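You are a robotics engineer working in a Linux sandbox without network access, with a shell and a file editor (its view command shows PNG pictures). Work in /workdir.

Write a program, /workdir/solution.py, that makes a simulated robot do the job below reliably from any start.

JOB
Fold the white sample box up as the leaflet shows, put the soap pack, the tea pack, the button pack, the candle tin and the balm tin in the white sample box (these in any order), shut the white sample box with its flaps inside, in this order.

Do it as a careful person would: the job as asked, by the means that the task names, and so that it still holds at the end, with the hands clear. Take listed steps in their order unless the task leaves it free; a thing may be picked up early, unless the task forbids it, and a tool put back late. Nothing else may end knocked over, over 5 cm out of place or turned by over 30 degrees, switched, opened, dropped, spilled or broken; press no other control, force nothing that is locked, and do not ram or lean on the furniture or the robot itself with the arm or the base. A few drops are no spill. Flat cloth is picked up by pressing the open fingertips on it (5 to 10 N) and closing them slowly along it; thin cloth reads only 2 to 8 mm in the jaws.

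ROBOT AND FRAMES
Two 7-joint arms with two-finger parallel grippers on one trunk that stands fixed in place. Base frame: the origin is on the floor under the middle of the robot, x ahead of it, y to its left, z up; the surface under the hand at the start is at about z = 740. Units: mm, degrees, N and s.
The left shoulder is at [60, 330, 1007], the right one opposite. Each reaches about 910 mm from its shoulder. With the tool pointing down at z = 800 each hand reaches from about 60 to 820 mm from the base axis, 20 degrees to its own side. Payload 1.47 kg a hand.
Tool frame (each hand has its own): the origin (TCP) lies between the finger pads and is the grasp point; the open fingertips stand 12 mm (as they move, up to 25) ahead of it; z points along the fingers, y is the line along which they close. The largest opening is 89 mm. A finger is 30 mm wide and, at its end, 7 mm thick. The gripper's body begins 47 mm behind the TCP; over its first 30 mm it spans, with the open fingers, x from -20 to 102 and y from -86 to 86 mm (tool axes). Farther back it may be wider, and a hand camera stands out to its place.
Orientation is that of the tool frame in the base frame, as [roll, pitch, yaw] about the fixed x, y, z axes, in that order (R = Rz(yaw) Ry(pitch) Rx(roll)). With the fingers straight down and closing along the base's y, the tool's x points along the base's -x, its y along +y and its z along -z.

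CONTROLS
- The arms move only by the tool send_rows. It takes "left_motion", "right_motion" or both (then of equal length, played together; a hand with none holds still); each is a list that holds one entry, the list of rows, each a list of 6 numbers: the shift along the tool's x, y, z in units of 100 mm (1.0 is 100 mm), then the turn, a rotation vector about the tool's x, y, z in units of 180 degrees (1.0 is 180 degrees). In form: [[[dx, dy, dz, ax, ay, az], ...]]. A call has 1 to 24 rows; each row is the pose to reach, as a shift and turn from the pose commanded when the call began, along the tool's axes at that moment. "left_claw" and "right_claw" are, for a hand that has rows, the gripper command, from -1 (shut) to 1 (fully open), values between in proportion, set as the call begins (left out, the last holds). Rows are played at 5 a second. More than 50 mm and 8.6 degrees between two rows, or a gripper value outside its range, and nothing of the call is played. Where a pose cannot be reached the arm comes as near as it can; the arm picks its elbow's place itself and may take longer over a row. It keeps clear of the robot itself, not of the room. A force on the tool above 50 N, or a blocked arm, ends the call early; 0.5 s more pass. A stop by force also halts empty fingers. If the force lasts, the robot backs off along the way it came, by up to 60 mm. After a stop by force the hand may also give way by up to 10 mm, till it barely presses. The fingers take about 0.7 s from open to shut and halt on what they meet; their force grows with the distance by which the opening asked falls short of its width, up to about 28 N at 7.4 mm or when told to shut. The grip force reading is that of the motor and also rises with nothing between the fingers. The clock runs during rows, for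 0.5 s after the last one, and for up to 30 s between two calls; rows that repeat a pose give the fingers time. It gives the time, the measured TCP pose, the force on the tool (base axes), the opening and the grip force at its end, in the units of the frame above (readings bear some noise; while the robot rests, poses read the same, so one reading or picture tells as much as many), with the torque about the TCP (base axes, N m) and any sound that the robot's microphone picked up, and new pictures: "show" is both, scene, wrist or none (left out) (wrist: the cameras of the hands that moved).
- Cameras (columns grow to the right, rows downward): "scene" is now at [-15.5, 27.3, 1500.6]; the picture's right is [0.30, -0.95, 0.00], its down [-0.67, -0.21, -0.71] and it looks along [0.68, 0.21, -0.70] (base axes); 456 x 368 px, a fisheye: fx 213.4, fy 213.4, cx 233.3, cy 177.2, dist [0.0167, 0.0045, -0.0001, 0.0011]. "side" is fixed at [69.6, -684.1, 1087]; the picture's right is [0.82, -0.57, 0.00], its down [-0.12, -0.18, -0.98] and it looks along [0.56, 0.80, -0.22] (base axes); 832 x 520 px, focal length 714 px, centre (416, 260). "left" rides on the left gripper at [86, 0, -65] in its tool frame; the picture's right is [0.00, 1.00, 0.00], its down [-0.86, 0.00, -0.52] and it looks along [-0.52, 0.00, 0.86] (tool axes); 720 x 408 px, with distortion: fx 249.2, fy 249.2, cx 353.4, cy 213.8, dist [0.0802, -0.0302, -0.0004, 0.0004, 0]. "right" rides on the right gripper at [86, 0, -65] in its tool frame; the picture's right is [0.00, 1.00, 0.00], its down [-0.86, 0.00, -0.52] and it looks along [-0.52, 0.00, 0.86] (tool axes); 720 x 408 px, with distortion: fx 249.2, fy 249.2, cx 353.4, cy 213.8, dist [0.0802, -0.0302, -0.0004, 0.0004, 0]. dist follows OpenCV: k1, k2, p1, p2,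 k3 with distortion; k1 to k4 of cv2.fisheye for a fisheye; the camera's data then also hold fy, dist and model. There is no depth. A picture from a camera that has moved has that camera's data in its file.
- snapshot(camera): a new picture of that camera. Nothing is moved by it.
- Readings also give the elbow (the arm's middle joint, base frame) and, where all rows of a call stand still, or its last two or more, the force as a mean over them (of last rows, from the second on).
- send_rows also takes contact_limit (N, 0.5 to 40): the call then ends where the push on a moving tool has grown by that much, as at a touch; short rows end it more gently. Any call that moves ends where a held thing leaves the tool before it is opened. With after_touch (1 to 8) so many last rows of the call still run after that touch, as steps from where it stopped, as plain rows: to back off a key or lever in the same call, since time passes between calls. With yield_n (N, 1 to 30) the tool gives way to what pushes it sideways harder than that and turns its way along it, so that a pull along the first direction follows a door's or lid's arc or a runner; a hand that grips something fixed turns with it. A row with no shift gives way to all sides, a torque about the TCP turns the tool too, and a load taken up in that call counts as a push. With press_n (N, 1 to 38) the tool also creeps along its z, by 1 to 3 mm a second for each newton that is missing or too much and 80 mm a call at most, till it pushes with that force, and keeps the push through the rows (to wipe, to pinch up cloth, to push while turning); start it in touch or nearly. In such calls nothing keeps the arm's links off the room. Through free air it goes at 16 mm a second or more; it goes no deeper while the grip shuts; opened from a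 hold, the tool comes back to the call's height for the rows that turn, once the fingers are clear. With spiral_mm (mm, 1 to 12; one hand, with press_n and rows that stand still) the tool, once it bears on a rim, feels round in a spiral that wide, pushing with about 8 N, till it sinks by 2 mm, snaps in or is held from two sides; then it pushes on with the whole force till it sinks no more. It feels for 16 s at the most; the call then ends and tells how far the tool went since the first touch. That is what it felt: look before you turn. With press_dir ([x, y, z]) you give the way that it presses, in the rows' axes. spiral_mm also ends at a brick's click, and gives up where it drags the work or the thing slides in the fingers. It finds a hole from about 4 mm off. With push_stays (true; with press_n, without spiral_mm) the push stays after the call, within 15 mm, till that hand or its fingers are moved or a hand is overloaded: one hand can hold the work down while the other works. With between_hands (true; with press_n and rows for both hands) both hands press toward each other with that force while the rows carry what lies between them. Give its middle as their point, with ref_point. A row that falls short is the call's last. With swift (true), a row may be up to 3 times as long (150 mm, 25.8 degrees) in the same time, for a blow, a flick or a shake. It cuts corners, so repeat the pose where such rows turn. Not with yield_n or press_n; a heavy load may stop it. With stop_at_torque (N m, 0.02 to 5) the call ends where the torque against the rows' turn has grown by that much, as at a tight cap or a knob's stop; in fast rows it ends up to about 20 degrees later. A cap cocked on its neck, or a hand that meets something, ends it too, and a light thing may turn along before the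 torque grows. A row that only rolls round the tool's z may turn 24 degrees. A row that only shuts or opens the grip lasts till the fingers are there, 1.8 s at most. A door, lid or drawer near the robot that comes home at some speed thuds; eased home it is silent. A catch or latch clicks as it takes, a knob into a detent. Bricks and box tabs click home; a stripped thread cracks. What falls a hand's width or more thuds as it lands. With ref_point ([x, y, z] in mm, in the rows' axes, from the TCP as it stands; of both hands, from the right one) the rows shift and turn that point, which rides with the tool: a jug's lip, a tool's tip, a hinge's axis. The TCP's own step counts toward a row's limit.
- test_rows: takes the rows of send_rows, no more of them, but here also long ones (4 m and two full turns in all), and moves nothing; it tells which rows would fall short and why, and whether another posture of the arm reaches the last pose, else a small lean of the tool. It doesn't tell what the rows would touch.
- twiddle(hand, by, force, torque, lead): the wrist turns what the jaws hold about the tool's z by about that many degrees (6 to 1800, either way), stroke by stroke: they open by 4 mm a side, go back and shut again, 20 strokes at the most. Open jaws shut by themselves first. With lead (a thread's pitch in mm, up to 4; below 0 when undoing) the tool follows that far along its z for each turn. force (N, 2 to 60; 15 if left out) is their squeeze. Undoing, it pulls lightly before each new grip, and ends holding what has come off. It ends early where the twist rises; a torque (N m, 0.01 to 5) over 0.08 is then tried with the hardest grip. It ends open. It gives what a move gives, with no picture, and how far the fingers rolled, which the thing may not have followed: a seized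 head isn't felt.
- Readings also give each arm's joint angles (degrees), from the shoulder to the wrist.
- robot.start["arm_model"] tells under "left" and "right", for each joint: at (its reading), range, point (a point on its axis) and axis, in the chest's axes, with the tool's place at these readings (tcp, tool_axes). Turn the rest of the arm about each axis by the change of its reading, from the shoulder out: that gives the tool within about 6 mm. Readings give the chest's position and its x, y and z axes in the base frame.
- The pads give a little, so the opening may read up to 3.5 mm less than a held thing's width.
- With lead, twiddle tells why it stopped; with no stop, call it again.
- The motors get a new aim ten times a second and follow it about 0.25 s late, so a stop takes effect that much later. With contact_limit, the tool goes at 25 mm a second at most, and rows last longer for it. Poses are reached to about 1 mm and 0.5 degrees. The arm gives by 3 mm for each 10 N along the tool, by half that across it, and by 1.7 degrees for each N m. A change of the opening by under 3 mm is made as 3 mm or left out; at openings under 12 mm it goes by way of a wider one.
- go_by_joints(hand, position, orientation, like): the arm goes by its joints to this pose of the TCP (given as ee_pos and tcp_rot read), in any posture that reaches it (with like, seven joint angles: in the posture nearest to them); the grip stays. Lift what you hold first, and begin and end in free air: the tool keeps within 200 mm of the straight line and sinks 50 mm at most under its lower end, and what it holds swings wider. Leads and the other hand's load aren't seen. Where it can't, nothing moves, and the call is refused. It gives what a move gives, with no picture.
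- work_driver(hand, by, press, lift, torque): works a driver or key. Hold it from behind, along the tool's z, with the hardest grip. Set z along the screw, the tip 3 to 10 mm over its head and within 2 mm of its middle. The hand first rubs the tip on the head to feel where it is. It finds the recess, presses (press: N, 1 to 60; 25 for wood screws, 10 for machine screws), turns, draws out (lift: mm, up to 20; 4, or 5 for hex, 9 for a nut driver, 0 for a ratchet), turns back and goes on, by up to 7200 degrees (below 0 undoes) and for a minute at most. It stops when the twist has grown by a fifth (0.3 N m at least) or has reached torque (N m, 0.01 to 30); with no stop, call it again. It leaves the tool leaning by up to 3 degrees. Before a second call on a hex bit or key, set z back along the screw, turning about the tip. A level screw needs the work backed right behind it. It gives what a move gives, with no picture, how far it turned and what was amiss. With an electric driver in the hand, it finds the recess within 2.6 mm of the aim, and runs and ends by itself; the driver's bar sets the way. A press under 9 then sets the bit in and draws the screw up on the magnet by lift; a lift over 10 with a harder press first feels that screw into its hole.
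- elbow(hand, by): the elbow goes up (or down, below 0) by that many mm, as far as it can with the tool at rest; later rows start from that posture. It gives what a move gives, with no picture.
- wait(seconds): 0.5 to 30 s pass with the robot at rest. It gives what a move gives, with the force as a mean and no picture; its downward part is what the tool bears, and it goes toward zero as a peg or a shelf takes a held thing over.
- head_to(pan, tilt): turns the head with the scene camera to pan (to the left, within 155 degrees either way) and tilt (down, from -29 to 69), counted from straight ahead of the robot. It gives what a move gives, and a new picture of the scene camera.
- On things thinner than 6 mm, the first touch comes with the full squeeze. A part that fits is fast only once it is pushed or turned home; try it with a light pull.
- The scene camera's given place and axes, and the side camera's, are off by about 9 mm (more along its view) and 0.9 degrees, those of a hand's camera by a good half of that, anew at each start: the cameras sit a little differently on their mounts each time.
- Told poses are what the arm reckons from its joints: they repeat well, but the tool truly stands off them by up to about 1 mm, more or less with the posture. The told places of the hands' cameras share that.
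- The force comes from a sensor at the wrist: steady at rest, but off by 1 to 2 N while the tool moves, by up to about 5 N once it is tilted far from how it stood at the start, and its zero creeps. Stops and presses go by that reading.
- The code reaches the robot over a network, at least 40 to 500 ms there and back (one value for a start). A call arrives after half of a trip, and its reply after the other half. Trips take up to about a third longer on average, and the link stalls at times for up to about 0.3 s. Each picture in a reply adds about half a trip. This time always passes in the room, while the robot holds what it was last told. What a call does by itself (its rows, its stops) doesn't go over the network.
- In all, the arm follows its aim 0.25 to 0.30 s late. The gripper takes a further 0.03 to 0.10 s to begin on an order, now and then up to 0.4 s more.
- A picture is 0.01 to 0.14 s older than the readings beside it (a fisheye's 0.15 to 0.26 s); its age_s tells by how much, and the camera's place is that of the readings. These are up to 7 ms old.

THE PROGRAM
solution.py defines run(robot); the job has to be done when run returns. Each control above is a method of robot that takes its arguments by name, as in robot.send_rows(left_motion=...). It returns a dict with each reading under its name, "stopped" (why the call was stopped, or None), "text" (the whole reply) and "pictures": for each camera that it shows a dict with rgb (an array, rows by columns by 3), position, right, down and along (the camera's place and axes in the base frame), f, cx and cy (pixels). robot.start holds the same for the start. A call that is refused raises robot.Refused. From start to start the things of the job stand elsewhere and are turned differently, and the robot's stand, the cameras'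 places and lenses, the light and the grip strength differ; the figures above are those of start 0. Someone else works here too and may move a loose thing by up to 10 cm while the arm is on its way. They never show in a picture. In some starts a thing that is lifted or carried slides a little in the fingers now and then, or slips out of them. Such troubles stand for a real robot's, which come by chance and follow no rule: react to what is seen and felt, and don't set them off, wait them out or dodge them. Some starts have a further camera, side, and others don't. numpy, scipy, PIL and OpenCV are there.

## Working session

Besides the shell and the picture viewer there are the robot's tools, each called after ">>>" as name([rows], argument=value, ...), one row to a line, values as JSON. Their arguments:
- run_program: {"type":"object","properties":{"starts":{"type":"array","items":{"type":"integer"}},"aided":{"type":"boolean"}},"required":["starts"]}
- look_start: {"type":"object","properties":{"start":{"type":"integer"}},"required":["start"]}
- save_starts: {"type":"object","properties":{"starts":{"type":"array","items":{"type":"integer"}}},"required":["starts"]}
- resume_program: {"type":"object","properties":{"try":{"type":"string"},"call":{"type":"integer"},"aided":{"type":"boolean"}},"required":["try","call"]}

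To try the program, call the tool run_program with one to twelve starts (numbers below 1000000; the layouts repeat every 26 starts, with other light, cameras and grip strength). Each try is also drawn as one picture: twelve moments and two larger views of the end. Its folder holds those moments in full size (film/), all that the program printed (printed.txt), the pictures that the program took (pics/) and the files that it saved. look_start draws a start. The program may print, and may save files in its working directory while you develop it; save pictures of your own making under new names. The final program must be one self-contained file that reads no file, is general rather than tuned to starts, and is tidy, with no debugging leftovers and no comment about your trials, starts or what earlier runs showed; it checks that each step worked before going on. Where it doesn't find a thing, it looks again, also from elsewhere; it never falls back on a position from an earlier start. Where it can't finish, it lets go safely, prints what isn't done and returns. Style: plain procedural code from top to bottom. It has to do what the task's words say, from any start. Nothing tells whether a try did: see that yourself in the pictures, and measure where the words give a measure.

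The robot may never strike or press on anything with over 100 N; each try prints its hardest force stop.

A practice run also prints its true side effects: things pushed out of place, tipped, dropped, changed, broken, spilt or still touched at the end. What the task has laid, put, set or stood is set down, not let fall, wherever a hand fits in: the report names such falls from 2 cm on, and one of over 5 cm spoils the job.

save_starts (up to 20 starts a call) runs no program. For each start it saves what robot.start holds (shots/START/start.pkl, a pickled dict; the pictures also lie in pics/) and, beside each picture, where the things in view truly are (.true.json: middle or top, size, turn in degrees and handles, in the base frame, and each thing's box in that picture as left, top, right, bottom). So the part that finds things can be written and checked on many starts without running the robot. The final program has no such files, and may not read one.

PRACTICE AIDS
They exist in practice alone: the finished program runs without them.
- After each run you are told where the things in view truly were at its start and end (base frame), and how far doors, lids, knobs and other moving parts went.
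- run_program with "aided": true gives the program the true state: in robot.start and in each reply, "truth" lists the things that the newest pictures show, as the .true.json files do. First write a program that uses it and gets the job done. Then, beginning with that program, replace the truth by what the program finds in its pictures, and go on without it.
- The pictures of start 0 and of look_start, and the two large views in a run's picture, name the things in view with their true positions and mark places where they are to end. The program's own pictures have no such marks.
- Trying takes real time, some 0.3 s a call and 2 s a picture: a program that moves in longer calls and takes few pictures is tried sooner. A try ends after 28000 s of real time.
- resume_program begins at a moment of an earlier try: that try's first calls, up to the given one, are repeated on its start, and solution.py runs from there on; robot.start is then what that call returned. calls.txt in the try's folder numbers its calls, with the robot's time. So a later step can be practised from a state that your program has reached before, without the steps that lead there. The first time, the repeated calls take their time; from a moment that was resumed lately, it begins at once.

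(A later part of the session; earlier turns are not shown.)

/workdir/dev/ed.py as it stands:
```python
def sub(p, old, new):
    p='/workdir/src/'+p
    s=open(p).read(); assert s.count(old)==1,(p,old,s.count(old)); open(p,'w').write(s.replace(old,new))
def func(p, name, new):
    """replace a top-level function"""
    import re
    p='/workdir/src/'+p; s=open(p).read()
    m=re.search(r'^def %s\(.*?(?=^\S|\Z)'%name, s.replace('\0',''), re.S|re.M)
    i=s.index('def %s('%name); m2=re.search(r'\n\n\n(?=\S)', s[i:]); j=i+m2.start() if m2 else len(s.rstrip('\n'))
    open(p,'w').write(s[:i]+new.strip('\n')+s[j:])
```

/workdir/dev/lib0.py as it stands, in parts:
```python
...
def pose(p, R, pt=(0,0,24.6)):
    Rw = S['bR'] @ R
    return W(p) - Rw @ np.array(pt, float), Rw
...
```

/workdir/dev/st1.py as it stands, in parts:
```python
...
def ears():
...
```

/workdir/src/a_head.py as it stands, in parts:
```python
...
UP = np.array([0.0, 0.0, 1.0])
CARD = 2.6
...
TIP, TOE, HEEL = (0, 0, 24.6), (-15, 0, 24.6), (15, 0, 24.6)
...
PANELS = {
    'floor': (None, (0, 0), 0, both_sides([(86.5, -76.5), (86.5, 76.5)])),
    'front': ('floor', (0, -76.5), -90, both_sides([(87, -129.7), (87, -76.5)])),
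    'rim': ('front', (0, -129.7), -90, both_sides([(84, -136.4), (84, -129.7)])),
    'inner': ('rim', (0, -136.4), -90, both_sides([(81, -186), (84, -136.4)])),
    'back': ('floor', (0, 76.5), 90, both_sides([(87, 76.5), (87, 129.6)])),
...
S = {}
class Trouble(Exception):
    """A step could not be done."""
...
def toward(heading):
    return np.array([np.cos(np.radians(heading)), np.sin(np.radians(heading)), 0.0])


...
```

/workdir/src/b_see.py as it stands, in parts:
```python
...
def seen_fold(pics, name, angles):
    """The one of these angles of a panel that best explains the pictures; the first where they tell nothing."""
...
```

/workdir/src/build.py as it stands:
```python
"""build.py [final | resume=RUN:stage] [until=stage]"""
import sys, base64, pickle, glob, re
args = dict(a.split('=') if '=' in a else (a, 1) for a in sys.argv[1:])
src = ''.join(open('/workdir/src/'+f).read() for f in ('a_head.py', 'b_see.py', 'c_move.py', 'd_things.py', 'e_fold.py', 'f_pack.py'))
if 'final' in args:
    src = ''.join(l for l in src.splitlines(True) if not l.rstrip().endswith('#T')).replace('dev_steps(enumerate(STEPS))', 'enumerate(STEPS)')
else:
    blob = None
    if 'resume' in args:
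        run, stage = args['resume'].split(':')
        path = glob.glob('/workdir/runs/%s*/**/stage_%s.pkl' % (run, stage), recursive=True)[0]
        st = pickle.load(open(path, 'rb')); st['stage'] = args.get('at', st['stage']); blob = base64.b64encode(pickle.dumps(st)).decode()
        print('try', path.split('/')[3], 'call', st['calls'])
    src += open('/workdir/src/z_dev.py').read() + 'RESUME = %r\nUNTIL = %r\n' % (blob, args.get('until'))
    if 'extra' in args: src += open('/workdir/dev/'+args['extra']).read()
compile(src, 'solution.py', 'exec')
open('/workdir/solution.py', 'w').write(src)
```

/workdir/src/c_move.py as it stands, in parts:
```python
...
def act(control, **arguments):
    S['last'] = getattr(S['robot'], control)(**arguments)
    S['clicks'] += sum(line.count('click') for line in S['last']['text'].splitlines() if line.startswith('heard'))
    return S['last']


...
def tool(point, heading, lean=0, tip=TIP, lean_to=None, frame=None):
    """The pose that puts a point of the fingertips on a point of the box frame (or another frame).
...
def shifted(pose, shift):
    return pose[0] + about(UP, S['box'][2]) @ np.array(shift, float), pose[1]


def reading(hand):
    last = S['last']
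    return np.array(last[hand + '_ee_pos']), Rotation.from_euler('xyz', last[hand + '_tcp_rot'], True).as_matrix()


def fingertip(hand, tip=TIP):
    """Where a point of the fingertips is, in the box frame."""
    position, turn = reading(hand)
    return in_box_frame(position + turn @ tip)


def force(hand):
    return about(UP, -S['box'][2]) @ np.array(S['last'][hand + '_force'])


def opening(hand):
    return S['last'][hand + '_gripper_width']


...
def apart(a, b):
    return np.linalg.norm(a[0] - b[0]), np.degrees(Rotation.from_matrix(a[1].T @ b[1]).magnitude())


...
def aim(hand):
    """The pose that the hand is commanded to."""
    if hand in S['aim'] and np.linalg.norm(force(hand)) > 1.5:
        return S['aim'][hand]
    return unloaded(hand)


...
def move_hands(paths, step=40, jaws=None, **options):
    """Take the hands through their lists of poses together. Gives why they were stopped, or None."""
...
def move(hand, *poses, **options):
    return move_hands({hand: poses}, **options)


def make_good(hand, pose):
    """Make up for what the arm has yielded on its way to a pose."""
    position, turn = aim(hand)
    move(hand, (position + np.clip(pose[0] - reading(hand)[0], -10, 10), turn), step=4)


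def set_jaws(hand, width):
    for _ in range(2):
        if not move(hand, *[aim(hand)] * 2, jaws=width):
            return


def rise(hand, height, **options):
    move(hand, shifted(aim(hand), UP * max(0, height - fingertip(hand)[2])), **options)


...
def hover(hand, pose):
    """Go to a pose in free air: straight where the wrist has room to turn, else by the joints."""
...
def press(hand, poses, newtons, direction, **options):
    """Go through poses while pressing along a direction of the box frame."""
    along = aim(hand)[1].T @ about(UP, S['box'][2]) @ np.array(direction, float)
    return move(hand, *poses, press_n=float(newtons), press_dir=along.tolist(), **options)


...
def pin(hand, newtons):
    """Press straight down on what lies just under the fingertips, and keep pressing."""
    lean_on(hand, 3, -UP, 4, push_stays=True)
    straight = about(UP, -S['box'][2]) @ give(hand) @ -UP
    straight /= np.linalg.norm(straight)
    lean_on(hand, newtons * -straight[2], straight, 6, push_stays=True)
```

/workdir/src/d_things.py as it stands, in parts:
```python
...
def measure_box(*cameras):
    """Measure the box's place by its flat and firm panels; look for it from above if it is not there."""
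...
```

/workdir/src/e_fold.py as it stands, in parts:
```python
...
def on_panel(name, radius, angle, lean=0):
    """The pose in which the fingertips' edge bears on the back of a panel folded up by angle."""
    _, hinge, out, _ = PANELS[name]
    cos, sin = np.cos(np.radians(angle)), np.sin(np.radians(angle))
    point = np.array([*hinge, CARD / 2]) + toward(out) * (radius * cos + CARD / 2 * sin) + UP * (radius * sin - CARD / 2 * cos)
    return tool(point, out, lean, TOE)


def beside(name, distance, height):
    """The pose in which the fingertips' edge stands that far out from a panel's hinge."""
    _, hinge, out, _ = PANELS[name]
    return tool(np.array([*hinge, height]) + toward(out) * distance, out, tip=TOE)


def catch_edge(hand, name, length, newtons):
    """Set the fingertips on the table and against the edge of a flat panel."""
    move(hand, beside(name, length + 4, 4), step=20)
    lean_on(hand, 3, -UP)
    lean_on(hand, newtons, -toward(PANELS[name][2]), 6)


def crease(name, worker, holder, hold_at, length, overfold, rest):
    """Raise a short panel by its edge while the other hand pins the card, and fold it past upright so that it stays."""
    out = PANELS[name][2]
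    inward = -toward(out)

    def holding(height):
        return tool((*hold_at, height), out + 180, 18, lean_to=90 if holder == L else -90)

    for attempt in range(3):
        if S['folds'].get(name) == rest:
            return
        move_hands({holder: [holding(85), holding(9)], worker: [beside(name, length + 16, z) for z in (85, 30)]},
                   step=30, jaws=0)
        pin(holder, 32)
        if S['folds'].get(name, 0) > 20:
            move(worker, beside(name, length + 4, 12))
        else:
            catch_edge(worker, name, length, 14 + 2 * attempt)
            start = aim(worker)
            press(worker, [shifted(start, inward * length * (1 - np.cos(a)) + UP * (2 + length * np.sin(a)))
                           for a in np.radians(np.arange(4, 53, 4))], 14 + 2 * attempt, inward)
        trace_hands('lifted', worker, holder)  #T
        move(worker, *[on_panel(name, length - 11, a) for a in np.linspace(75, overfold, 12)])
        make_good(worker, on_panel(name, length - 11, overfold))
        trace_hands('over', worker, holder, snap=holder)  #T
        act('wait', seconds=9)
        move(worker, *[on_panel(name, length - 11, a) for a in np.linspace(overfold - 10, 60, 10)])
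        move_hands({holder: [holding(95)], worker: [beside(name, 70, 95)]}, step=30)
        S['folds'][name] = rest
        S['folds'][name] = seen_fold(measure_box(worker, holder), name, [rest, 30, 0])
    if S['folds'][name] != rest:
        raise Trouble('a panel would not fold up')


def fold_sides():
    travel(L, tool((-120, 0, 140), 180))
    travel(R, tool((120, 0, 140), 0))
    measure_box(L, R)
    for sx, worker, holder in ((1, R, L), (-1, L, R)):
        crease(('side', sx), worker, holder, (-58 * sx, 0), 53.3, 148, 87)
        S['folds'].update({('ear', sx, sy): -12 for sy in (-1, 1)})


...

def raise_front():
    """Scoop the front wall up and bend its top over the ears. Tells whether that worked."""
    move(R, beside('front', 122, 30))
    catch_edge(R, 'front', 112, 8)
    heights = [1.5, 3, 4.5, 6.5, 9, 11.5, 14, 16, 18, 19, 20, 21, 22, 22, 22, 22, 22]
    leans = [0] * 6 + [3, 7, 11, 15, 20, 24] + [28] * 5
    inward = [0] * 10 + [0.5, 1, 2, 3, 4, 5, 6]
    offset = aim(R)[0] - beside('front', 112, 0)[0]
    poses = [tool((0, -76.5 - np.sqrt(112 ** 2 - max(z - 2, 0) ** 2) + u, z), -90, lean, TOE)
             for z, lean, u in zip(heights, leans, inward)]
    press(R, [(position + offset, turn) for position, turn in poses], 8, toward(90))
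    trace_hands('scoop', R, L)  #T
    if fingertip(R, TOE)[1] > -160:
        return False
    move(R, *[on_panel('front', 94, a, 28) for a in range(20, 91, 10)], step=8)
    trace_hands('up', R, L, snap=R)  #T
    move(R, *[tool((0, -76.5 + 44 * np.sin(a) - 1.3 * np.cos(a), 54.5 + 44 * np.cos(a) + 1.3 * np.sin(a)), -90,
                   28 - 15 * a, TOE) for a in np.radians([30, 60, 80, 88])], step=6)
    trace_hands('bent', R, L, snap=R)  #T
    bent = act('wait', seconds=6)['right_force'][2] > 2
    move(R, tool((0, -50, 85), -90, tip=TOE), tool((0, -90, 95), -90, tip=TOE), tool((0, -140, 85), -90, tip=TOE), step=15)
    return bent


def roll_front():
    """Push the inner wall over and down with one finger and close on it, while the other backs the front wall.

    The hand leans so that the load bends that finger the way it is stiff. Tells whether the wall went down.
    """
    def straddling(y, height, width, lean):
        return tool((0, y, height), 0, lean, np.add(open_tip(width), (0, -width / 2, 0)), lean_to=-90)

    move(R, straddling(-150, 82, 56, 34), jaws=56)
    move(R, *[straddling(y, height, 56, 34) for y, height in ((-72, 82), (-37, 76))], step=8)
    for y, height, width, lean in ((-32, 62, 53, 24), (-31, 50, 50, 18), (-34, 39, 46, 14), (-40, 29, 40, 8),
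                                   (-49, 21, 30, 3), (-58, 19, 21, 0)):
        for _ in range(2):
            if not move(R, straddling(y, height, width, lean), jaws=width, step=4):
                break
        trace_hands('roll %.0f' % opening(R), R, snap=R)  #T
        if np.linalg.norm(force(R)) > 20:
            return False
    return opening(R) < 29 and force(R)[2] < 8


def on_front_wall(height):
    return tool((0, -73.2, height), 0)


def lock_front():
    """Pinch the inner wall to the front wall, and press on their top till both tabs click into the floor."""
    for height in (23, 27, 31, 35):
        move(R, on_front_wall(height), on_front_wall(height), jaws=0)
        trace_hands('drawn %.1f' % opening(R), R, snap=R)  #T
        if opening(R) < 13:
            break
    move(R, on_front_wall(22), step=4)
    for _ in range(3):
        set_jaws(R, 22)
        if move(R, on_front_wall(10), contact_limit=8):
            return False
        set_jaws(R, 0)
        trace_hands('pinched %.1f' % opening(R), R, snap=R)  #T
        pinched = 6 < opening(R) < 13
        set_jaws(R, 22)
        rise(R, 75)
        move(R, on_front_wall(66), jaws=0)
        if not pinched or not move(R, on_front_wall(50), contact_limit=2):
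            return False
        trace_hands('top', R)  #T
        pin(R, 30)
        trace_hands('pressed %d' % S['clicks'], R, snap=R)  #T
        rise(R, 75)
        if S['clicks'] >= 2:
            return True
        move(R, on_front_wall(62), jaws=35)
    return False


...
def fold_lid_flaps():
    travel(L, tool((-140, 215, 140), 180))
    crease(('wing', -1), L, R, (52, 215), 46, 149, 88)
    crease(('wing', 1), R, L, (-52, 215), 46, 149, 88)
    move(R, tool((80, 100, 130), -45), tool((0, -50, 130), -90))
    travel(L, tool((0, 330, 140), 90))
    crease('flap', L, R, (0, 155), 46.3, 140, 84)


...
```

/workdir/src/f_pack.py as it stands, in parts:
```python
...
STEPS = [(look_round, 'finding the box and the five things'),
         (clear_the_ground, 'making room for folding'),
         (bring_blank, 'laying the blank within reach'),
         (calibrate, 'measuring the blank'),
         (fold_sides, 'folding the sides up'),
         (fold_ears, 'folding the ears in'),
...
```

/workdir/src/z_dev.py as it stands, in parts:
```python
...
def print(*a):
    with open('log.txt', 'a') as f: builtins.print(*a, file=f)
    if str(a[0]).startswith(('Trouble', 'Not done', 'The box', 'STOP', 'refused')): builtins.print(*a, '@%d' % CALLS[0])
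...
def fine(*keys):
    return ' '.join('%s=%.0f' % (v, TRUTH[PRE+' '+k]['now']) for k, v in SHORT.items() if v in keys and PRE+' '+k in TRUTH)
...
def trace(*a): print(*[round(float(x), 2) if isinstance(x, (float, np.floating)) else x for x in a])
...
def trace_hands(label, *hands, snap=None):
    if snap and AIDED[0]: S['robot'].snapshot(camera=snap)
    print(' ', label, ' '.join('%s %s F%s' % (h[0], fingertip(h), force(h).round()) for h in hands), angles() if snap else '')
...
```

```bash
cd /workdir; cat > dev/e1.py <<'E'
import sys; sys.path.insert(0,'/workdir/dev')
from ed import *
func('e_fold.py','raise_front','''
def raise_front():
    """Scoop the front wall up and bend its top over the ears. Tells whether that worked.

    The fingers stay far out till the wall is steep: nearer in, they would only fold the inner wall and slip off it.
    """
    move(R, beside('front', 122, 30))
    catch_edge(R, 'front', 112, 8)
    heights = [1.5, 3, 4.5, 6.5, 9, 11.5, 14, 16, 18, 19, 20, 21, 22]
    leans = [0] * 6 + [3, 7, 11, 15, 20, 24, 28]
    offset = aim(R)[0] - beside('front', 112, 0)[0]
    poses = [tool((0, -76.5 - np.sqrt(112 ** 2 - max(z - 2, 0) ** 2), z), -90, lean, TOE) for z, lean in zip(heights, leans)]
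    press(R, [(position + offset, turn) for position, turn in poses], 8, toward(90))
    trace_hands('scoop', R, L, snap=R)  #T
    radius = np.linalg.norm(fingertip(R, TOE)[1:] - (-76.5, CARD / 2))
    if radius < 70:
        return False
    way = ((19, 1, 34), (27, 2, 39), (35, 3, 44), (45, 6, 44), (55, 11, 40), (70, 16, 33), (80, 16, 30), (90, 16, 28))
    for angle, inward, lean in way:  #T
        move(R, on_panel('front', max(94, radius - inward), angle, lean), step=8)  #T
        trace_hands('at %d' % angle, R, snap=R)  #T
    trace_hands('up', R, L, snap=R)  #T
    move(R, *[tool((0, -76.5 + 44 * np.sin(a) - 1.3 * np.cos(a), 54.5 + 44 * np.cos(a) + 1.3 * np.sin(a)), -90,
                   28 - 15 * a, TOE) for a in np.radians([30, 60, 80, 88])], step=6)
    trace_hands('bent', R, L, snap=R)  #T
    bent = act('wait', seconds=6)['right_force'][2] > 2
    move(R, tool((0, -50, 85), -90, tip=TOE), tool((0, -90, 95), -90, tip=TOE), tool((0, -140, 85), -90, tip=TOE), step=15)
    return bent
''')
sub('e_fold.py','''def crease(name, worker, holder, hold_at, length, overfold, rest):''','''def crease(name, worker, holder, hold_at, lean_to, length, overfold, rest):''')
sub('e_fold.py','''out + 180, 18, lean_to=90 if holder == L else -90)''','''out + 180, 18 / abs(toward(lean_to)[1]), lean_to=lean_to)''')
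sub('e_fold.py','''        make_good(worker, on_panel(name, length - 11, overfold))
''','''        far_enough = make_good(worker, on_panel(name, length - 11, overfold))
''')
sub('e_fold.py','''        S['folds'][name] = seen_fold(measure_box(worker, holder), name, [rest, 30, 0])
''','''        S['folds'][name] = min(seen_fold(measure_box(worker, holder), name, [rest, 30, 0]), rest if far_enough else 70)
''')
sub('e_fold.py',"(-58 * sx, 0), 53.3","(-58 * sx, 0), 90 * sx, 53.3")
sub('e_fold.py',"(52, 215), 46","(52, 215), -56, 46")
sub('e_fold.py',"(-52, 215), 46","(-52, 215), 90, 46")
sub('e_fold.py',"(0, 155), 46.3","(0, 155), -90, 46.3")
func('c_move.py','make_good','''
def make_good(hand, pose):
    """Make up for what the arm has yielded on its way to a pose. Tells whether it got there."""
    position, turn = aim(hand)
    move(hand, (position + np.clip(pose[0] - reading(hand)[0], -10, 10), turn), step=4)
    trace('  good', apart(reading(hand), pose)[0])  #T
    return apart(reading(hand), pose)[0] < 3
''')
E
python3 dev/e1.py; cd src; python3 build.py resume=056_start21:fold_front until=fold_lid_flaps
```

```text
try 056_start21 call 227
```

>>> resume_program(try="056_start21", call=227, aided=true)

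```text
start 21: the program ran to its end; ended at 724 s after 231 calls; force stops 0; side effects: none; picture: runs/057_start21/film.png
truly, at the start (base frame, mm): white sample box middle [454.0, 133.0, 741.0], turned 20.0 degrees; soap pack middle [844.0, -119.0, 749.0], turned -5.0 degrees; white sample box inside top [453.0, 135.0, 743.0], turned 20.0 degrees; tea pack middle [633.0, -15.0, 749.0], turned -52.0 degrees; button pack middle [807.0, 49.0, 748.0], turned 71.0 degrees; candle tin middle [589.0, -104.0, 749.0], turned 157.0 degrees; balm tin middle [720.0, 42.0, 749.0], turned -170.0 degrees; white sample box inner wall middle [510.0, -19.0, 741.0], turned to -0.0 degrees (shut 90.0, open 0.0); white sample box left front ear middle [384.0, -2.0, 741.0], turned to -0.0 degrees (shut 90.0, open 0.0); white sample box back wall middle [418.0, 230.0, 741.0], turned to -0.0 degrees (shut 90.0, open 0.0); white sample box wall top middle [500.0, 9.0, 741.0], turned to -0.0 degrees (shut 90.0, open 0.0); white sample box front wall middle [490.0, 37.0, 741.0], turned to -0.0 degrees (shut 90.0, open 0.0); white sample box left back ear middle [312.0, 190.0, 741.0], turned to 0.0 degrees (shut 90.0, open 0.0); white sample box left side middle [348.0, 94.0, 741.0], turned to -0.0 degrees (shut 90.0, open 0.0); white sample box right back ear middle [524.0, 269.0, 741.0], turned to 0.0 degrees (shut 90.0, open 0.0); white sample box right side middle [560.0, 173.0, 741.0], turned to -0.0 degrees (shut 90.0, open 0.0)
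truly, at the end (base frame, mm): white sample box middle [452.0, 50.0, 741.0], turned -3.0 degrees; soap pack middle [573.0, -400.0, 749.0], turned -27.0 degrees; white sample box inside top [452.0, 51.0, 743.0], turned -3.0 degrees; tea pack middle [691.0, -403.0, 749.0], turned -87.0 degrees; button pack middle [471.0, -299.0, 748.0], turned 37.0 degrees; candle tin middle [693.0, -299.0, 749.0], turned 136.0 degrees; balm tin middle [572.0, -299.0, 749.0], turned 163.0 degrees; white sample box wall top middle [447.0, -58.0, 787.0], turned to 56.5 degrees (shut 90.0, open 0.0); white sample box inner wall middle [448.0, -31.0, 796.0], turned to 57.2 degrees (shut 90.0, open 0.0); white sample box right back ear middle [514.0, 122.0, 770.0], turned to 87.4 degrees (shut 90.0, open 0.0); white sample box left back ear middle [397.0, 126.0, 769.0], turned to 89.5 degrees (shut 90.0, open 0.0); white sample box lid middle [461.0, 251.0, 741.0], turned to -0.0 degrees (shut 90.0, open 0.0); white sample box back wall middle [457.0, 153.0, 741.0], turned to 0.0 degrees (shut 90.0, open 0.0); white sample box front wall middle [448.0, -43.0, 763.0], turned to 52.4 degrees (shut 90.0, open 0.0); white sample box right front ear middle [507.0, -28.0, 770.0], turned to 87.0 degrees (shut 90.0, open 0.0); white sample box left front ear middle [390.0, -22.0, 769.0], turned to 88.4 degrees (shut 90.0, open 0.0)
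truly, parts that move: white sample box inner wall turns from 90 (shut) to 0 (open) degrees: -0 at the start, -0.8 to 97.5 on the way, 57.2 at the end; white sample box left front ear turns from 90 (shut) to 0 (open) degrees: -0 at the start, -27.9 to 152.2 on the way, 88.4 at the end; white sample box back wall turns from 90 (shut) to 0 (open) degrees: -0 at the start, -0 to 0.8 on the way, 0 at the end; white sample box wall top turns from 90 (shut) to 0 (open) degrees: -0 at the start, -0.7 to 97.9 on the way, 56.5 at the end; white sample box front wall turns from 90 (shut) to 0 (open) degrees: -0 at the start, -0 to 90.8 on the way, 52.4 at the end; white sample box left back ear turns from 90 (shut) to 0 (open) degrees: 0 at the start, -27.9 to 154.4 on the way, 89.5 at the end; white sample box left side turns from 90 (shut) to 0 (open) degrees: -0 at the start, -0 to 146.9 on the way, 88 at the end; white sample box right back ear turns from 90 (shut) to 0 (open) degrees: 0 at the start, -23 to 150.5 on the way, 87.4 at the end
Trouble: the front wall would not roll over and lock @352
STOP @449 stopped in row 11 (right hand): the held thing left the tool; the commanded pose is now the measured one @449
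Trouble: the front wall would not roll over and lock @454
Not done: rolling the front wall over the ears, making room for the lid, folding the lid's wings and flap, raising the back wall, packing the five things, shutting the box @458
```

```bash
cd /workdir/runs; cut -c1-170 057_start21/log.txt | head -90
```

```text
== fold_front @227 t=418 cpu 1
  scoop r [   0.6 -192.8   15.5] F[ -0. -11.   2.] l [ 0.4 33.   7.6] F[-3.  1. 29.] LS=88 RS=86 LF=89 LB=90 RB=88 FW=3 WT=8 IW=8
  at 19 r [   0.1 -189.3   24.6] F[-0. -4.  0.] FW=8
  at 27 r [   0.2 -183.1   36.3] F[-0. -5.  1.] FW=13 WT=11 IW=10
  at 35 r [   0.3 -171.8   47.8] F[-1. -0.  0.] FW=1 WT=-1 IW=-1
  at 45 r [   0.3 -157.8   60.3] F[-0. -0.  0.] 
  at 55 r [  -0.3 -143.4   67.5] F[-1. -0.  0.] 
  at 70 r [   0.2 -123.    81.2] F[-0. -0.  0.] RF=87
  at 80 r [  -0.5 -107.1   86.3] F[-0. -0.  0.] 
  at 90 r [ -0.5 -90.4  87.8] F[-0. -0.  0.] 
  up r [ -0.5 -90.4  87.8] F[-0. -0.  0.] l [ 0.6 33.2  7.6] F[-3.  1. 29.] 
  bent r [  1.  -47.7  56.6] F[-0.  0.  0.] l [ 0.6 33.2  7.6] F[-3.  0. 29.] 
box [453.4  33.8  -3.1] 1.00 err [-0.6 -1.2 -0.1]  @263
  scoop r [  -0.  -189.1   14.6] F[-0. -4.  0.] l [ 0.5 32.8  7.8] F[-4.  1. 30.] FW=9 WT=7 IW=6
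  at 19 r [   0.3 -185.2   24.7] F[-0. -1. -1.] FW=14
  at 27 r [   0.2 -178.6   36.1] F[-2. -1. -1.] FW=19 WT=9 IW=8
  at 35 r [   0.5 -169.7   46.9] F[-0. -1. -1.] FW=26
  at 45 r [   0.  -157.3   58.1] F[ 0. -2. -0.] FW=36
  at 55 r [   0.2 -143.9   69. ] F[-1. -2.  0.] FW=47
  at 70 r [   0.4 -123.5   82. ] F[-0. -2. -0.] FW=62
  at 80 r [   0.3 -107.9   87. ] F[-1. -2.  1.] FW=72 WT=7 IW=6
  at 90 r [ -0.1 -92.5  88.4] F[-1. -2.  1.] FW=83
  up r [ -0.1 -92.5  88.4] F[-1. -2.  1.] l [ 0.6 32.9  7.8] F[-4.  1. 30.] 
  bent r [  0.6 -48.5  59.7] F[-2. -3.  7.] l [ 0.7 32.9  7.8] F[-3.  0. 30.] RF=94 FW=90 WT=74 IW=11
  roll 53 r [  0.3 -55.7  48.7] F[-2. -0.  3.] LF=92 WT=75 IW=8
  roll 50 r [  0.1 -55.1  40.9] F[-1.  0.  3.] LS=89 WT=89 IW=10
  roll 46 r [  0.3 -56.1  34. ] F[-1. -0.  5.] LF=90 RF=92 WT=98 IW=16
  roll 40 r [  0.5 -59.4  27.9] F[-1.  0.  5.] IW=32
  roll 31 r [  0.3 -62.9  21.5] F[-1.  2.  4.] RF=91 IW=52
  roll 22 r [ -0.2 -64.9  20.6] F[-1.  6.  3.] FW=89 IW=62
  drawn 20.1 r [  0.4 -73.3  22.3] F[ 0. -0.  2.] RS=90 WT=89 IW=74
  drawn 18.9 r [ -0.  -73.6  26.2] F[-0. -0.  0.] RF=90 WT=84 IW=81
  drawn 17.7 r [ -0.1 -73.7  31.5] F[-0. -0.  0.] WT=81 IW=86
  drawn 16.8 r [  0.2 -73.5  35.1] F[-0. -0. -0.] WT=79 IW=89
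  pinched 17.7 r [  0.4 -72.9  11.6] F[-1. -2.  6.] RS=88 WT=76 IW=93
box [455.7  32.4  -2.9] 1.00 err [-0.3 -0.6  0.1] FW=52 WT=56 IW=53 @329
  roll 56 r [  0.8 -57.6  50.2] F[-2. -6.  4.] LS=88 LF=93 RF=93 FW=91
  roll 55 r [  1.6 -60.3  41.6] F[ -1. -11.   5.] LF=101 RF=99
  roll 52 r [  2.4 -63.2  33.3] F[ -1. -13.   6.] LF=96 RF=94 WT=61 IW=67
  roll 49 r [  2.9 -67.1  29.2] F[ -2. -16.  11.] LF=94 IW=84
  roll 49 r [  2.9 -70.3  23.7] F[ -0. -13.   8.] LF=92 RF=92 WT=68 IW=91
  roll 46 r [  2.9 -74.3  21.8] F[  1. -11.   6.] WT=73 IW=97
box [455.1  34.5  -2.8] 1.00 err [ 0.1 -0.5  0.2] FW=52 WT=56 IW=56 @352
Trouble: the front wall would not roll over and lock
box [454.1  33.4  -2.9] 1.00 err [-0.9 -1.6  0.1] LF=88 RF=87 @362
  scoop r [   0.5 -156.9   18.6] F[-1. -0.  0.] l [-0.5 31.2  7.6] F[-0. -0. 27.] RS=86
  at 19 r [   0.1 -178.7   21.9] F[-1. -0.  0.] 
  at 27 r [  -0.4 -172.7   33.1] F[-1. -0.  0.] 
  at 35 r [   0.2 -164.5   44.3] F[-1. -1.  0.] 
  at 45 r [  -0.2 -155.    56. ] F[-1. -1.  0.] 
  at 55 r [  -0.  -142.7   67.5] F[-1. -0.  0.] 
  at 70 r [   0.5 -123.1   81.9] F[-1. -0.  0.] 
  at 80 r [  -0.3 -106.4   85.9] F[-1. -0.  1.] 
  at 90 r [  0.  -91.6  88.3] F[-0. -0.  0.] 
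  up r [  0.  -91.6  88.3] F[-0. -0.  0.] l [-0.5 31.2  7.7] F[-0. -0. 27.] 
  bent r [  0.5 -46.8  57.9] F[-2.  0.  6.] l [-0.5 31.2  7.7] F[ 0.  0. 27.] LS=90 RF=90 FW=54 WT=58 IW=62
  roll 56 r [  0.8 -56.4  50.5] F[-1. -5.  4.] LS=88 LF=90 RF=93 FW=90 WT=56 IW=53
  roll 55 r [  1.  -60.2  40.6] F[ -2. -12.   5.] LF=100 RF=98
  roll 52 r [  1.6 -63.7  32.5] F[ -1. -14.   5.] LF=96 RF=94 WT=61 IW=69
  roll 50 r [  2.1 -67.5  28.5] F[ -3. -17.   9.] LF=93 IW=85
  roll 49 r [  2.1 -70.5  22.8] F[ -1. -15.   8.] RF=92 WT=67 IW=92
  roll 46 r [  2.  -74.2  21.2] F[ -3. -12.  11.] LF=92 WT=73 IW=96
box [453.2  35.8  -2.8] 1.00 err [ 0.2 -1.2  0.2] FW=52 WT=56 IW=57 @412
  roll 56 r [  0.9 -58.2  50. ] F[-2. -5.  4.] LF=90 FW=90 IW=54
  roll 55 r [  1.1 -61.4  41. ] F[ -2. -12.   5.] LF=100 RF=98
  roll 53 r [  1.9 -64.6  32.9] F[ -1. -13.   5.] LF=96 RF=94 WT=61 IW=66
  roll 50 r [  2.  -68.8  28.6] F[ -3. -17.  10.] LF=93 IW=84
  roll 50 r [  2.  -72.   22.7] F[ -1. -15.   8.] RF=92 WT=66 IW=92
  roll 46 r [  1.9 -76.1  20.7] F[ -1. -13.   7.] LF=92 WT=73 IW=97
box [452.2  37.3  -2.6] 1.00 err [ 0.2 -0.7  0.4] FW=52 WT=56 IW=57 @435
  roll 56 r [  0.2 -57.7  50.2] F[-1. -6.  4.] LF=90 FW=90 IW=53
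  roll 55 r [  0.6 -60.9  41.2] F[ -2. -12.   5.] LF=100 RF=99
  roll 53 r [  1.1 -64.8  33. ] F[ -1. -14.   5.] LF=96 RF=94 WT=59 IW=70
  roll 50 r [  1.3 -69.   28.3] F[ -3. -17.  10.] LF=93 RF=93 WT=62 IW=85
STOP @449 stopped in row 11 (right hand): the held thing left the tool; the commanded pose is now the measured one
box [451.7  48.9  -2.7] 1.00 err [-0.3 -1.1  0.3] FW=52 WT=56 IW=57 @454
Trouble: the front wall would not roll over and lock
Not done: rolling the front wall over the ears, making room for the lid, folding the lid's wings and flap, raising the back wall, packing the five things, shutting the bo
```

```bash
cd /workdir/runs; cat ../dev/x_ear.py; grep -n '' 057_start21/calls.txt | sed -n '1,3p;280,325p' | cut -c1-150
```

```text
def fine(*keys):
    return ' '.join('%s=%.1f' % (v, TRUTH[PRE+' '+k]['now']) for k, v in SHORT.items() if v in keys and PRE+' '+k in TRUTH)
def fold_ears():
    move(R, tool((120, -100, 130), -45), tool((60, -200, 130), -90))
    travel(L, tool((0, 150, 140), 90))
    sx, sy = -1, 1
    worker, holder = L, R
    def sweeping(angle, height=16):
        cos, sin = np.cos(np.radians(angle)), np.sin(np.radians(angle))
        return tool((sx * (88.5 - 40 * sin + 15.5 * cos), sy * (73.2 + 40 * cos + 15.5 * sin), height), 90 * sy)
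    def holding(height):
        return tool((-50 * sx, -35 * sy, height), -90 * sy)
    stand_off()
    move_hands({holder: [holding(80), holding(7)], worker: [sweeping(-50, 80), sweeping(-50, 62)]}, step=30)
    pin(holder, 20)
    for label, hs in (('h16', lambda a: 16), ('h8', lambda a: 8), ('rise', lambda a: 8 + max(0, a + 10) * 0.35), ('h35', lambda a: 35)):
        print(label)
        move(worker, sweeping(-50, hs(-50)), step=15)
        move(worker, *[sweeping(a, hs(a)) for a in (-35, -20, -10)], step=6)
        for a in (0, 10, 17, 24, 31, 38, 45):
            move(worker, sweeping(a, hs(a)), step=4)
            look(L, R)
            print('  ', a, fingertip(L), force(L), fine('LS', 'LB', 'BW', 'LID', 'LW'))
            if np.linalg.norm(force(L)) > 7: break
        move(worker, *[sweeping(b, hs(a)) for b in np.linspace(a, -50, 6)], step=10)
STEPS[5] = (fold_ears, 'x')
1:1 1.2 s send_rows
2:2 6.5 s go_by_joints
3:3 7.6 s send_rows
280:280 484.6 s snapshot
281:281 486.0 s send_rows
282:282 486.0 s snapshot
283:283 487.7 s send_rows
284:284 487.7 s snapshot
285:285 489.1 s send_rows
286:286 489.2 s snapshot
287:287 491.4 s send_rows
288:288 491.4 s snapshot
289:289 491.5 s snapshot
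290:290 494.9 s send_rows
291:291 495.0 s snapshot
292:292 501.6 s wait
293:293 504.3 s send_rows
294:294 507.7 s send_rows
295:295 511.5 s send_rows
296:296 512.9 s send_rows
297:297 512.9 s snapshot
298:298 514.3 s send_rows
299:299 514.4 s snapshot
300:300 515.6 s send_rows
301:301 515.6 s snapshot
302:302 516.9 s send_rows
303:303 516.9 s snapshot
304:304 518.1 s send_rows
305:305 518.2 s snapshot
306:306 519.2 s send_rows
307:307 519.2 s snapshot
308:308 522.2 s send_rows
309:309 524.0 s send_rows
310:310 524.0 s snapshot
311:311 525.4 s send_rows
312:312 525.4 s snapshot
313:313 527.4 s send_rows
314:314 527.5 s snapshot
315:315 528.7 s send_rows
316:316 528.7 s snapshot
317:317 530.3 s send_rows
318:318 531.7 s send_rows
319:319 532.8 s send_rows
320:320 534.1 s send_rows
321:321 534.2 s snapshot
322:322 535.4 s send_rows
323:323 536.6 s send_rows
324:324 538.1 s send_rows
325:325 539.7 s send_rows
```

```bash
cd /workdir; cat > dev/x_lock.py <<'E'
def show(label):
    S['robot'].snapshot(camera=R)
    print(' ', label, '%.1f' % opening(R), 'grip %.0f' % S['last']['right_finger_force'], fingertip(R), force(R).round(), fine('FW', 'WT', 'IW', 'BW', 'RF'))
def fold_front():
    S['box'] = np.array([453.4, 33.8, -3.1]); S['aim'] = {}
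    show('start')
    move(L, tool((0, 45, 70), 90, 20, HEEL), tool((0, 200, 120), 90), step=25)
    move(R, on_front_wall(22), jaws=30); show('open')
    move(R, on_front_wall(9), contact_limit=8); show('low')
    set_jaws(R, 0); show('shut')
    act('wait', seconds=3); show('waited')
    for z in (13, 17, 21, 25, 29):
        move(R, on_front_wall(z)); show('lift')
    move(R, on_front_wall(10), step=5); show('down')
STEPS[7] = (fold_front, 'x')
E
cd src; python3 build.py resume=056_start21:fold_front until=fold_front extra=x_lock.py
```

```text
try 056_start21 call 227
```

>>> resume_program(try="057_start21", call=307, aided=true)

```text
start 21: the program ran to its end; ended at 538 s after 22 calls; force stops 0; side effects: sample box front is still touched; sample box inner is still touched; picture: runs/058_start21/film.png
truly, at the start (base frame, mm): white sample box middle [454.0, 133.0, 741.0], turned 20.0 degrees; soap pack middle [844.0, -119.0, 749.0], turned -5.0 degrees; white sample box inside top [453.0, 135.0, 743.0], turned 20.0 degrees; tea pack middle [633.0, -15.0, 749.0], turned -52.0 degrees; button pack middle [807.0, 49.0, 748.0], turned 71.0 degrees; candle tin middle [589.0, -104.0, 749.0], turned 157.0 degrees; balm tin middle [720.0, 42.0, 749.0], turned -170.0 degrees; white sample box inner wall middle [510.0, -19.0, 741.0], turned to -0.0 degrees (shut 90.0, open 0.0); white sample box left front ear middle [384.0, -2.0, 741.0], turned to -0.0 degrees (shut 90.0, open 0.0); white sample box back wall middle [418.0, 230.0, 741.0], turned to -0.0 degrees (shut 90.0, open 0.0); white sample box wall top middle [500.0, 9.0, 741.0], turned to -0.0 degrees (shut 90.0, open 0.0); white sample box front wall middle [490.0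, 37.0, 741.0], turned to -0.0 degrees (shut 90.0, open 0.0); white sample box left back ear middle [312.0, 190.0, 741.0], turned to 0.0 degrees (shut 90.0, open 0.0); white sample box left side middle [348.0, 94.0, 741.0], turned to -0.0 degrees (shut 90.0, open 0.0); white sample box right back ear middle [524.0, 269.0, 741.0], turned to 0.0 degrees (shut 90.0, open 0.0); white sample box right side middle [560.0, 173.0, 741.0], turned to -0.0 degrees (shut 90.0, open 0.0)
truly, at the end (base frame, mm): white sample box middle [455.0, 34.0, 742.0], turned -3.0 degrees; soap pack middle [573.0, -400.0, 749.0], turned -27.0 degrees; white sample box inside top [455.0, 36.0, 743.0], turned -3.0 degrees; button pack middle [471.0, -299.0, 748.0], turned 37.0 degrees; candle tin middle [693.0, -299.0, 749.0], turned 136.0 degrees; white sample box inner wall middle [451.0, -36.0, 771.0], turned to 108.8 degrees (shut 90.0, open 0.0); white sample box front wall middle [450.0, -43.0, 768.0], turned to 89.9 degrees (shut 90.0, open 0.0); white sample box wall top middle [451.0, -39.0, 796.0], turned to 71.4 degrees (shut 90.0, open 0.0); white sample box left front ear middle [393.0, -36.0, 769.0], turned to 89.6 degrees (shut 90.0, open 0.0); white sample box right front ear middle [508.0, -43.0, 769.0], turned to 89.6 degrees (shut 90.0, open 0.0); white sample box left side middle [368.0, 39.0, 769.0], turned to 88.7 degrees (shut 90.0, open 0.0); white sample box right side middle [542.0, 29.0, 768.0], turned to 88.4 degrees (shut 90.0, open 0.0); white sample box lid middle [466.0, 235.0, 742.0], turned to -0.0 degrees (shut 90.0, open 0.0); white sample box left back ear middle [401.0, 110.0, 769.0], turned to 89.8 degrees (shut 90.0, open 0.0); white sample box right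 back ear middle [517.0, 105.0, 769.0], turned to 87.7 degrees (shut 90.0, open 0.0); white sample box back wall middle [460.0, 137.0, 742.0], turned to -0.0 degrees (shut 90.0, open 0.0)
truly, parts that move: white sample box inner wall turns from 90 (shut) to 0 (open) degrees: -0 at the start, -0.8 to 108.9 on the way, 108.8 at the end; white sample box left front ear turns from 90 (shut) to 0 (open) degrees: -0 at the start, -0 to 92 on the way, 89.6 at the end; white sample box back wall turns from 90 (shut) to 0 (open) degrees: -0 at the start, -1.3 to 0.2 on the way, -0 at the end; white sample box wall top turns from 90 (shut) to 0 (open) degrees: -0 at the start, -0.7 to 97.9 on the way, 71.4 at the end; white sample box front wall turns from 90 (shut) to 0 (open) degrees: -0 at the start, -0 to 90.5 on the way, 89.9 at the end; white sample box left back ear turns from 90 (shut) to 0 (open) degrees: 0 at the start, 0 to 90.4 on the way, 89.8 at the end; white sample box left side turns from 90 (shut) to 0 (open) degrees: -0 at the start, -0 to 90 on the way, 88.7 at the end; white sample box right back ear turns from 90 (shut) to 0 (open) degrees: 0 at the start, 0 to 88.2 on the way, 87.7 at the end
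The box is folded, packed and shut. @249
```

```bash
cd /workdir/runs; cut -c1-170 058_start21/log.txt | head -90
```

```text
== fold_front @227 t=519 cpu 1
  start 22.5 grip 3 [ -0.2 -64.7  20.6] [-1.  5.  3.] RF=90 FW=89 WT=97 IW=62 BW=0
  open 30.9 grip 2 [ -0.6 -72.1  23.1] [ 0. -0.  0.] RF=90 FW=88 WT=95 IW=53 BW=0
  low 30.3 grip 1 [  1.2 -73.3  10.1] [0. 1. 2.] RF=90 FW=89 WT=97 IW=58 BW=0
  shut 23.1 grip 18 [  0.7 -73.6   9.9] [-1. -1.  4.] RF=90 FW=89 WT=89 IW=74 BW=0
  waited 18.9 grip 17 [  0.6 -73.3  10.1] [-0. -1.  2.] RF=90 FW=89 WT=78 IW=91 BW=0
  lift 9.3 grip 20 [  0.4 -73.1  13.1] [-0. -0.  0.] RF=90 FW=90 WT=71 IW=109 BW=0
  lift 9.3 grip 21 [ -0.3 -73.7  17.6] [-0. -0. -0.] RF=90 FW=90 WT=71 IW=109 BW=0
  lift 9.3 grip 20 [ -0.4 -73.6  20.9] [-0. -0. -0.] RF=90 FW=90 WT=71 IW=109 BW=0
  lift 9.3 grip 20 [  0.3 -72.4  25.2] [ 0. -0. -0.] RF=90 FW=90 WT=71 IW=109 BW=-1
  lift 9.3 grip 21 [  0.  -73.6  28.9] [ 0. -0. -0.] RF=90 FW=90 WT=71 IW=109 BW=-1
  down 9.3 grip 21 [  0.7 -73.3  10.5] [-0.  0.  1.] RF=90 FW=90 WT=71 IW=109 BW=-1
== end @249 t=538 cpu 1
The box is folded, packed and shut.
```

```bash
cd /workdir; cat > dev/e2.py <<'E'
import sys; sys.path.insert(0,'/workdir/dev')
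from ed import *
sub('e_fold.py','''def crease(name,''','''def lift_edge(hand, name, radius, newtons):
    """Bend up the edge that the fingertips bear against, by their friction on it."""
    inward, start = -toward(PANELS[name][2]), aim(hand)
    press(hand, [shifted(start, inward * radius * (1 - np.cos(a)) + UP * (2 + radius * np.sin(a)))
                 for a in np.radians(np.arange(4, 53, 4))], newtons, inward)


def crease(name,''')
sub('e_fold.py','''            start = aim(worker)
            press(worker, [shifted(start, inward * length * (1 - np.cos(a)) + UP * (2 + length * np.sin(a)))
                           for a in np.radians(np.arange(4, 53, 4))], 14 + 2 * attempt, inward)
''','''            lift_edge(worker, name, length, 14 + 2 * attempt)
''')
sub('e_fold.py','''    out = PANELS[name][2]
    inward = -toward(out)

    def holding(height):
        return tool((*hold_at, height), out + 180,''','''    def holding(height):
        return tool((*hold_at, height), PANELS[name][2] + 180,''')
func('e_fold.py','raise_front','''
def scoop_front():
    """Get the fingertips under the front wall's edge. Gives their distance from its hinge.

    The edge is first bent off the table: lying flat, it would only catch on the very tips.
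    """
    move(R, beside('front', 122, 30))
    catch_edge(R, 'front', 112, 10)
    lift_edge(R, 'front', 50, 10)
    trace_hands('edge', R, L, snap=R)  #T
    act('wait', seconds=3)
    move(R, beside('front', 122, 30))
    trace_hands('left', R, L, snap=R)  #T
    catch_edge(R, 'front', 112, 6)
    trace_hands('caught', R, L, snap=R)  #T
    heights = [1.5, 3, 4.5, 6.5, 9, 11.5, 14, 16, 18, 19, 20, 21, 22]
    leans = [0] * 6 + [3, 7, 11, 15, 20, 24, 28]
    offset = aim(R)[0] - beside('front', 112, 0)[0]
    poses = [tool((0, -76.5 - np.sqrt(112 ** 2 - z ** 2), z), -90, lean, TOE) for z, lean in zip(heights, leans)]
    press(R, [(position + offset, turn) for position, turn in poses], 6, toward(90))
    trace_hands('scoop', R, L, snap=R)  #T
    return np.linalg.norm(fingertip(R, TOE)[1:] - (-76.5, 0))


def raise_front():
    """Raise the front wall and bend its top over the ears. Tells whether that worked."""
    radius = scoop_front()
    if radius < 70:
        return False
    way = ((19, 2, 34), (27, 4, 39), (35, 6, 42), (45, 9, 42), (55, 14, 38), (70, 20, 33), (90, 20, 28))
    move(R, *[on_panel('front', max(94, radius - inward), angle, lean) for angle, inward, lean in way], step=8)
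    trace_hands('up', R, L, snap=R)  #T
    move(R, *[tool((0, -76.5 + 44 * np.sin(a) - 1.3 * np.cos(a), 54.5 + 44 * np.cos(a) + 1.3 * np.sin(a)), -90,
                   28 - 15 * a, TOE) for a in np.radians([30, 60, 80, 88])], step=6)
    trace_hands('bent', R, L, snap=R)  #T
    bent = act('wait', seconds=6)['right_force'][2] > 2
    move(R, tool((0, -50, 85), -90, tip=TOE), tool((0, -90, 95), -90, tip=TOE), tool((0, -140, 85), -90, tip=TOE), step=15)
    return bent
''')
sub('e_fold.py','''    move(R, straddling(-150, 82, 56, 34), jaws=56)
    move(R, *[straddling(y, height, 56, 34) for y, height in ((-72, 82), (-37, 76))], step=8)
''','''    first, last = (66, 66) if S['folds'].get('inner') else (82, 76)
    move(R, straddling(-150, 82, 56, 34), jaws=56)
    move(R, *[straddling(y, height, 56, 34) for y, height in ((-140, first), (-72, first), (-37, last))], step=8)
''')
sub('e_fold.py','''            return False
    return opening(R) < 29 and force(R)[2] < 8
''','''            return False
    S['folds'].update(rim=56, inner=55)
    return opening(R) < 29 and force(R)[2] < 8
''')
func('e_fold.py','lock_front','''
def pinch_front():
    """Pinch the inner wall to the front wall. Its tabs drag on the floor: lifting the tray a little frees them."""
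    for _ in range(4):
        move(R, on_front_wall(22), jaws=min(opening(R) + 10, 31))
        if move(R, on_front_wall(10), contact_limit=8):
            return False
        set_jaws(R, 0)
        for height in (10, 14, 18, 22, 26):
            if opening(R) > 12:
                move(R, *[on_front_wall(height)] * 6)
                trace_hands('drawn %.1f' % opening(R), R, snap=R)  #T
        move(R, on_front_wall(10), step=4)
        trace_hands('pinched %.1f' % opening(R), R, snap=R)  #T
        if opening(R) < 12:
            return opening(R) > 6
        set_jaws(R, opening(R) + 6)
    return False


def lock_front():
    """Pinch the front wall, and press on its top till both tabs click into the floor."""
    for _ in range(3):
        if not pinch_front():
            return False
        set_jaws(R, 22)
        rise(R, 75)
        move(R, on_front_wall(66), jaws=0)
        if not move(R, on_front_wall(50), contact_limit=2):
            return False
        trace_hands('top', R)  #T
        pin(R, 30)
        trace_hands('pressed %d' % S['clicks'], R, snap=R)  #T
        rise(R, 75)
        if S['clicks'] >= 2:
            return True
        move(R, on_front_wall(62), jaws=31)
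    return False
''')
func('e_fold.py','fold_front','''
def fold_front():
    for _ in range(4):
        move_hands({L: [tool((0, 45, z), 90, 20, HEEL) for z in (90, 7)], R: [beside('front', 125, z) for z in (90, 85)]},
                   step=30, jaws=0)
        pin(L, 28)
        S['clicks'] = 0
        if not S['folds'].get('front') and raise_front():
            S['folds'].update(front=50, rim=40)
        rolled = S['folds'].get('front') and roll_front()
        move(L, tool((0, 45, 70), 90, 20, HEEL), tool((0, 200, 120), 90), step=25)
        if rolled and lock_front():
            break
        set_jaws(R, 60)
        rise(R, 110)
        hover(R, tool((0, -200, 130), -90))
        measure_box(L, R)
    else:
        raise Trouble('the front wall would not roll over and lock')
    S['folds'].update({'front': 90, 'rim': 84, 'inner': 96, ('side', -1): 89, ('side', 1): 89})
    S['firm'] = ['front', ('side', -1), ('side', 1)]
    move(R, tool((60, -150, 120), -20))
    measure_box(R, L)
''')
E
python3 dev/e2.py; cd src; python3 build.py resume=056_start21:fold_front until=fold_lid_flaps
```

```text
try 056_start21 call 227
```

>>> resume_program(try="056_start21", call=227, aided=true)

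```text
start 21: the program ran to its end; ended at 628 s after 116 calls; force stops 0; side effects: none; picture: runs/059_start21/film.png
truly, at the start (base frame, mm): white sample box middle [454.0, 133.0, 741.0], turned 20.0 degrees; soap pack middle [844.0, -119.0, 749.0], turned -5.0 degrees; white sample box inside top [453.0, 135.0, 743.0], turned 20.0 degrees; tea pack middle [633.0, -15.0, 749.0], turned -52.0 degrees; button pack middle [807.0, 49.0, 748.0], turned 71.0 degrees; candle tin middle [589.0, -104.0, 749.0], turned 157.0 degrees; balm tin middle [720.0, 42.0, 749.0], turned -170.0 degrees; white sample box inner wall middle [510.0, -19.0, 741.0], turned to -0.0 degrees (shut 90.0, open 0.0); white sample box left front ear middle [384.0, -2.0, 741.0], turned to -0.0 degrees (shut 90.0, open 0.0); white sample box back wall middle [418.0, 230.0, 741.0], turned to -0.0 degrees (shut 90.0, open 0.0); white sample box wall top middle [500.0, 9.0, 741.0], turned to -0.0 degrees (shut 90.0, open 0.0); white sample box front wall middle [490.0, 37.0, 741.0], turned to -0.0 degrees (shut 90.0, open 0.0); white sample box left back ear middle [312.0, 190.0, 741.0], turned to 0.0 degrees (shut 90.0, open 0.0); white sample box left side middle [348.0, 94.0, 741.0], turned to -0.0 degrees (shut 90.0, open 0.0); white sample box right back ear middle [524.0, 269.0, 741.0], turned to 0.0 degrees (shut 90.0, open 0.0); white sample box right side middle [560.0, 173.0, 741.0], turned to -0.0 degrees (shut 90.0, open 0.0)
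truly, at the end (base frame, mm): white sample box middle [466.0, -137.0, 741.0], turned 1.0 degrees; white sample box inside top [466.0, -135.0, 743.0], turned 1.0 degrees; candle tin middle [693.0, -299.0, 749.0], turned 136.0 degrees; white sample box lid middle [463.0, 64.0, 741.0], turned to -0.0 degrees (shut 90.0, open 0.0); white sample box back wall middle [464.0, -34.0, 741.0], turned to -0.0 degrees (shut 90.0, open 0.0); white sample box left lid wing middle [379.0, 66.0, 762.0], turned to 86.0 degrees (shut 90.0, open 0.0); white sample box left back ear middle [407.0, -64.0, 768.0], turned to 89.7 degrees (shut 90.0, open 0.0); white sample box lid flap middle [461.0, 139.0, 763.0], turned to 80.5 degrees (shut 90.0, open 0.0); white sample box right back ear middle [522.0, -61.0, 768.0], turned to 87.6 degrees (shut 90.0, open 0.0); white sample box right lid wing middle [545.0, 69.0, 762.0], turned to 89.1 degrees (shut 90.0, open 0.0); white sample box left side middle [379.0, -138.0, 768.0], turned to 89.2 degrees (shut 90.0, open 0.0); white sample box right side middle [553.0, -135.0, 768.0], turned to 89.2 degrees (shut 90.0, open 0.0); white sample box wall top middle [467.0, -210.0, 795.0], turned to 89.6 degrees (shut 90.0, open 0.0); white sample box inner wall middle [467.0, -206.0, 768.0], turned to 89.7 degrees (shut 90.0, open 0.0); white sample box front wall middle [468.0, -214.0, 768.0], turned to 89.5 degrees (shut 90.0, open 0.0); white sample box left front ear middle [410.0, -211.0, 768.0], turned to 89.6 degrees (shut 90.0, open 0.0)
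truly, parts that move: white sample box inner wall turns from 90 (shut) to 0 (open) degrees: -0 at the start, -0.2 to 108.7 on the way, 89.7 at the end; white sample box left front ear turns from 90 (shut) to 0 (open) degrees: -0 at the start, -0 to 91.5 on the way, 89.6 at the end; white sample box back wall turns from 90 (shut) to 0 (open) degrees: -0 at the start, -0.2 to 0.2 on the way, -0 at the end; white sample box wall top turns from 90 (shut) to 0 (open) degrees: -0 at the start, -0 to 98.3 on the way, 89.6 at the end; white sample box front wall turns from 90 (shut) to 0 (open) degrees: -0 at the start, -0 to 90.5 on the way, 89.5 at the end; white sample box left back ear turns from 90 (shut) to 0 (open) degrees: 0 at the start, 0 to 90.4 on the way, 89.7 at the end; white sample box left side turns from 90 (shut) to 0 (open) degrees: -0 at the start, -0 to 90.1 on the way, 89.2 at the end; white sample box right back ear turns from 90 (shut) to 0 (open) degrees: 0 at the start, 0 to 88.2 on the way, 87.6 at the end
The box is folded, packed and shut. @343
```

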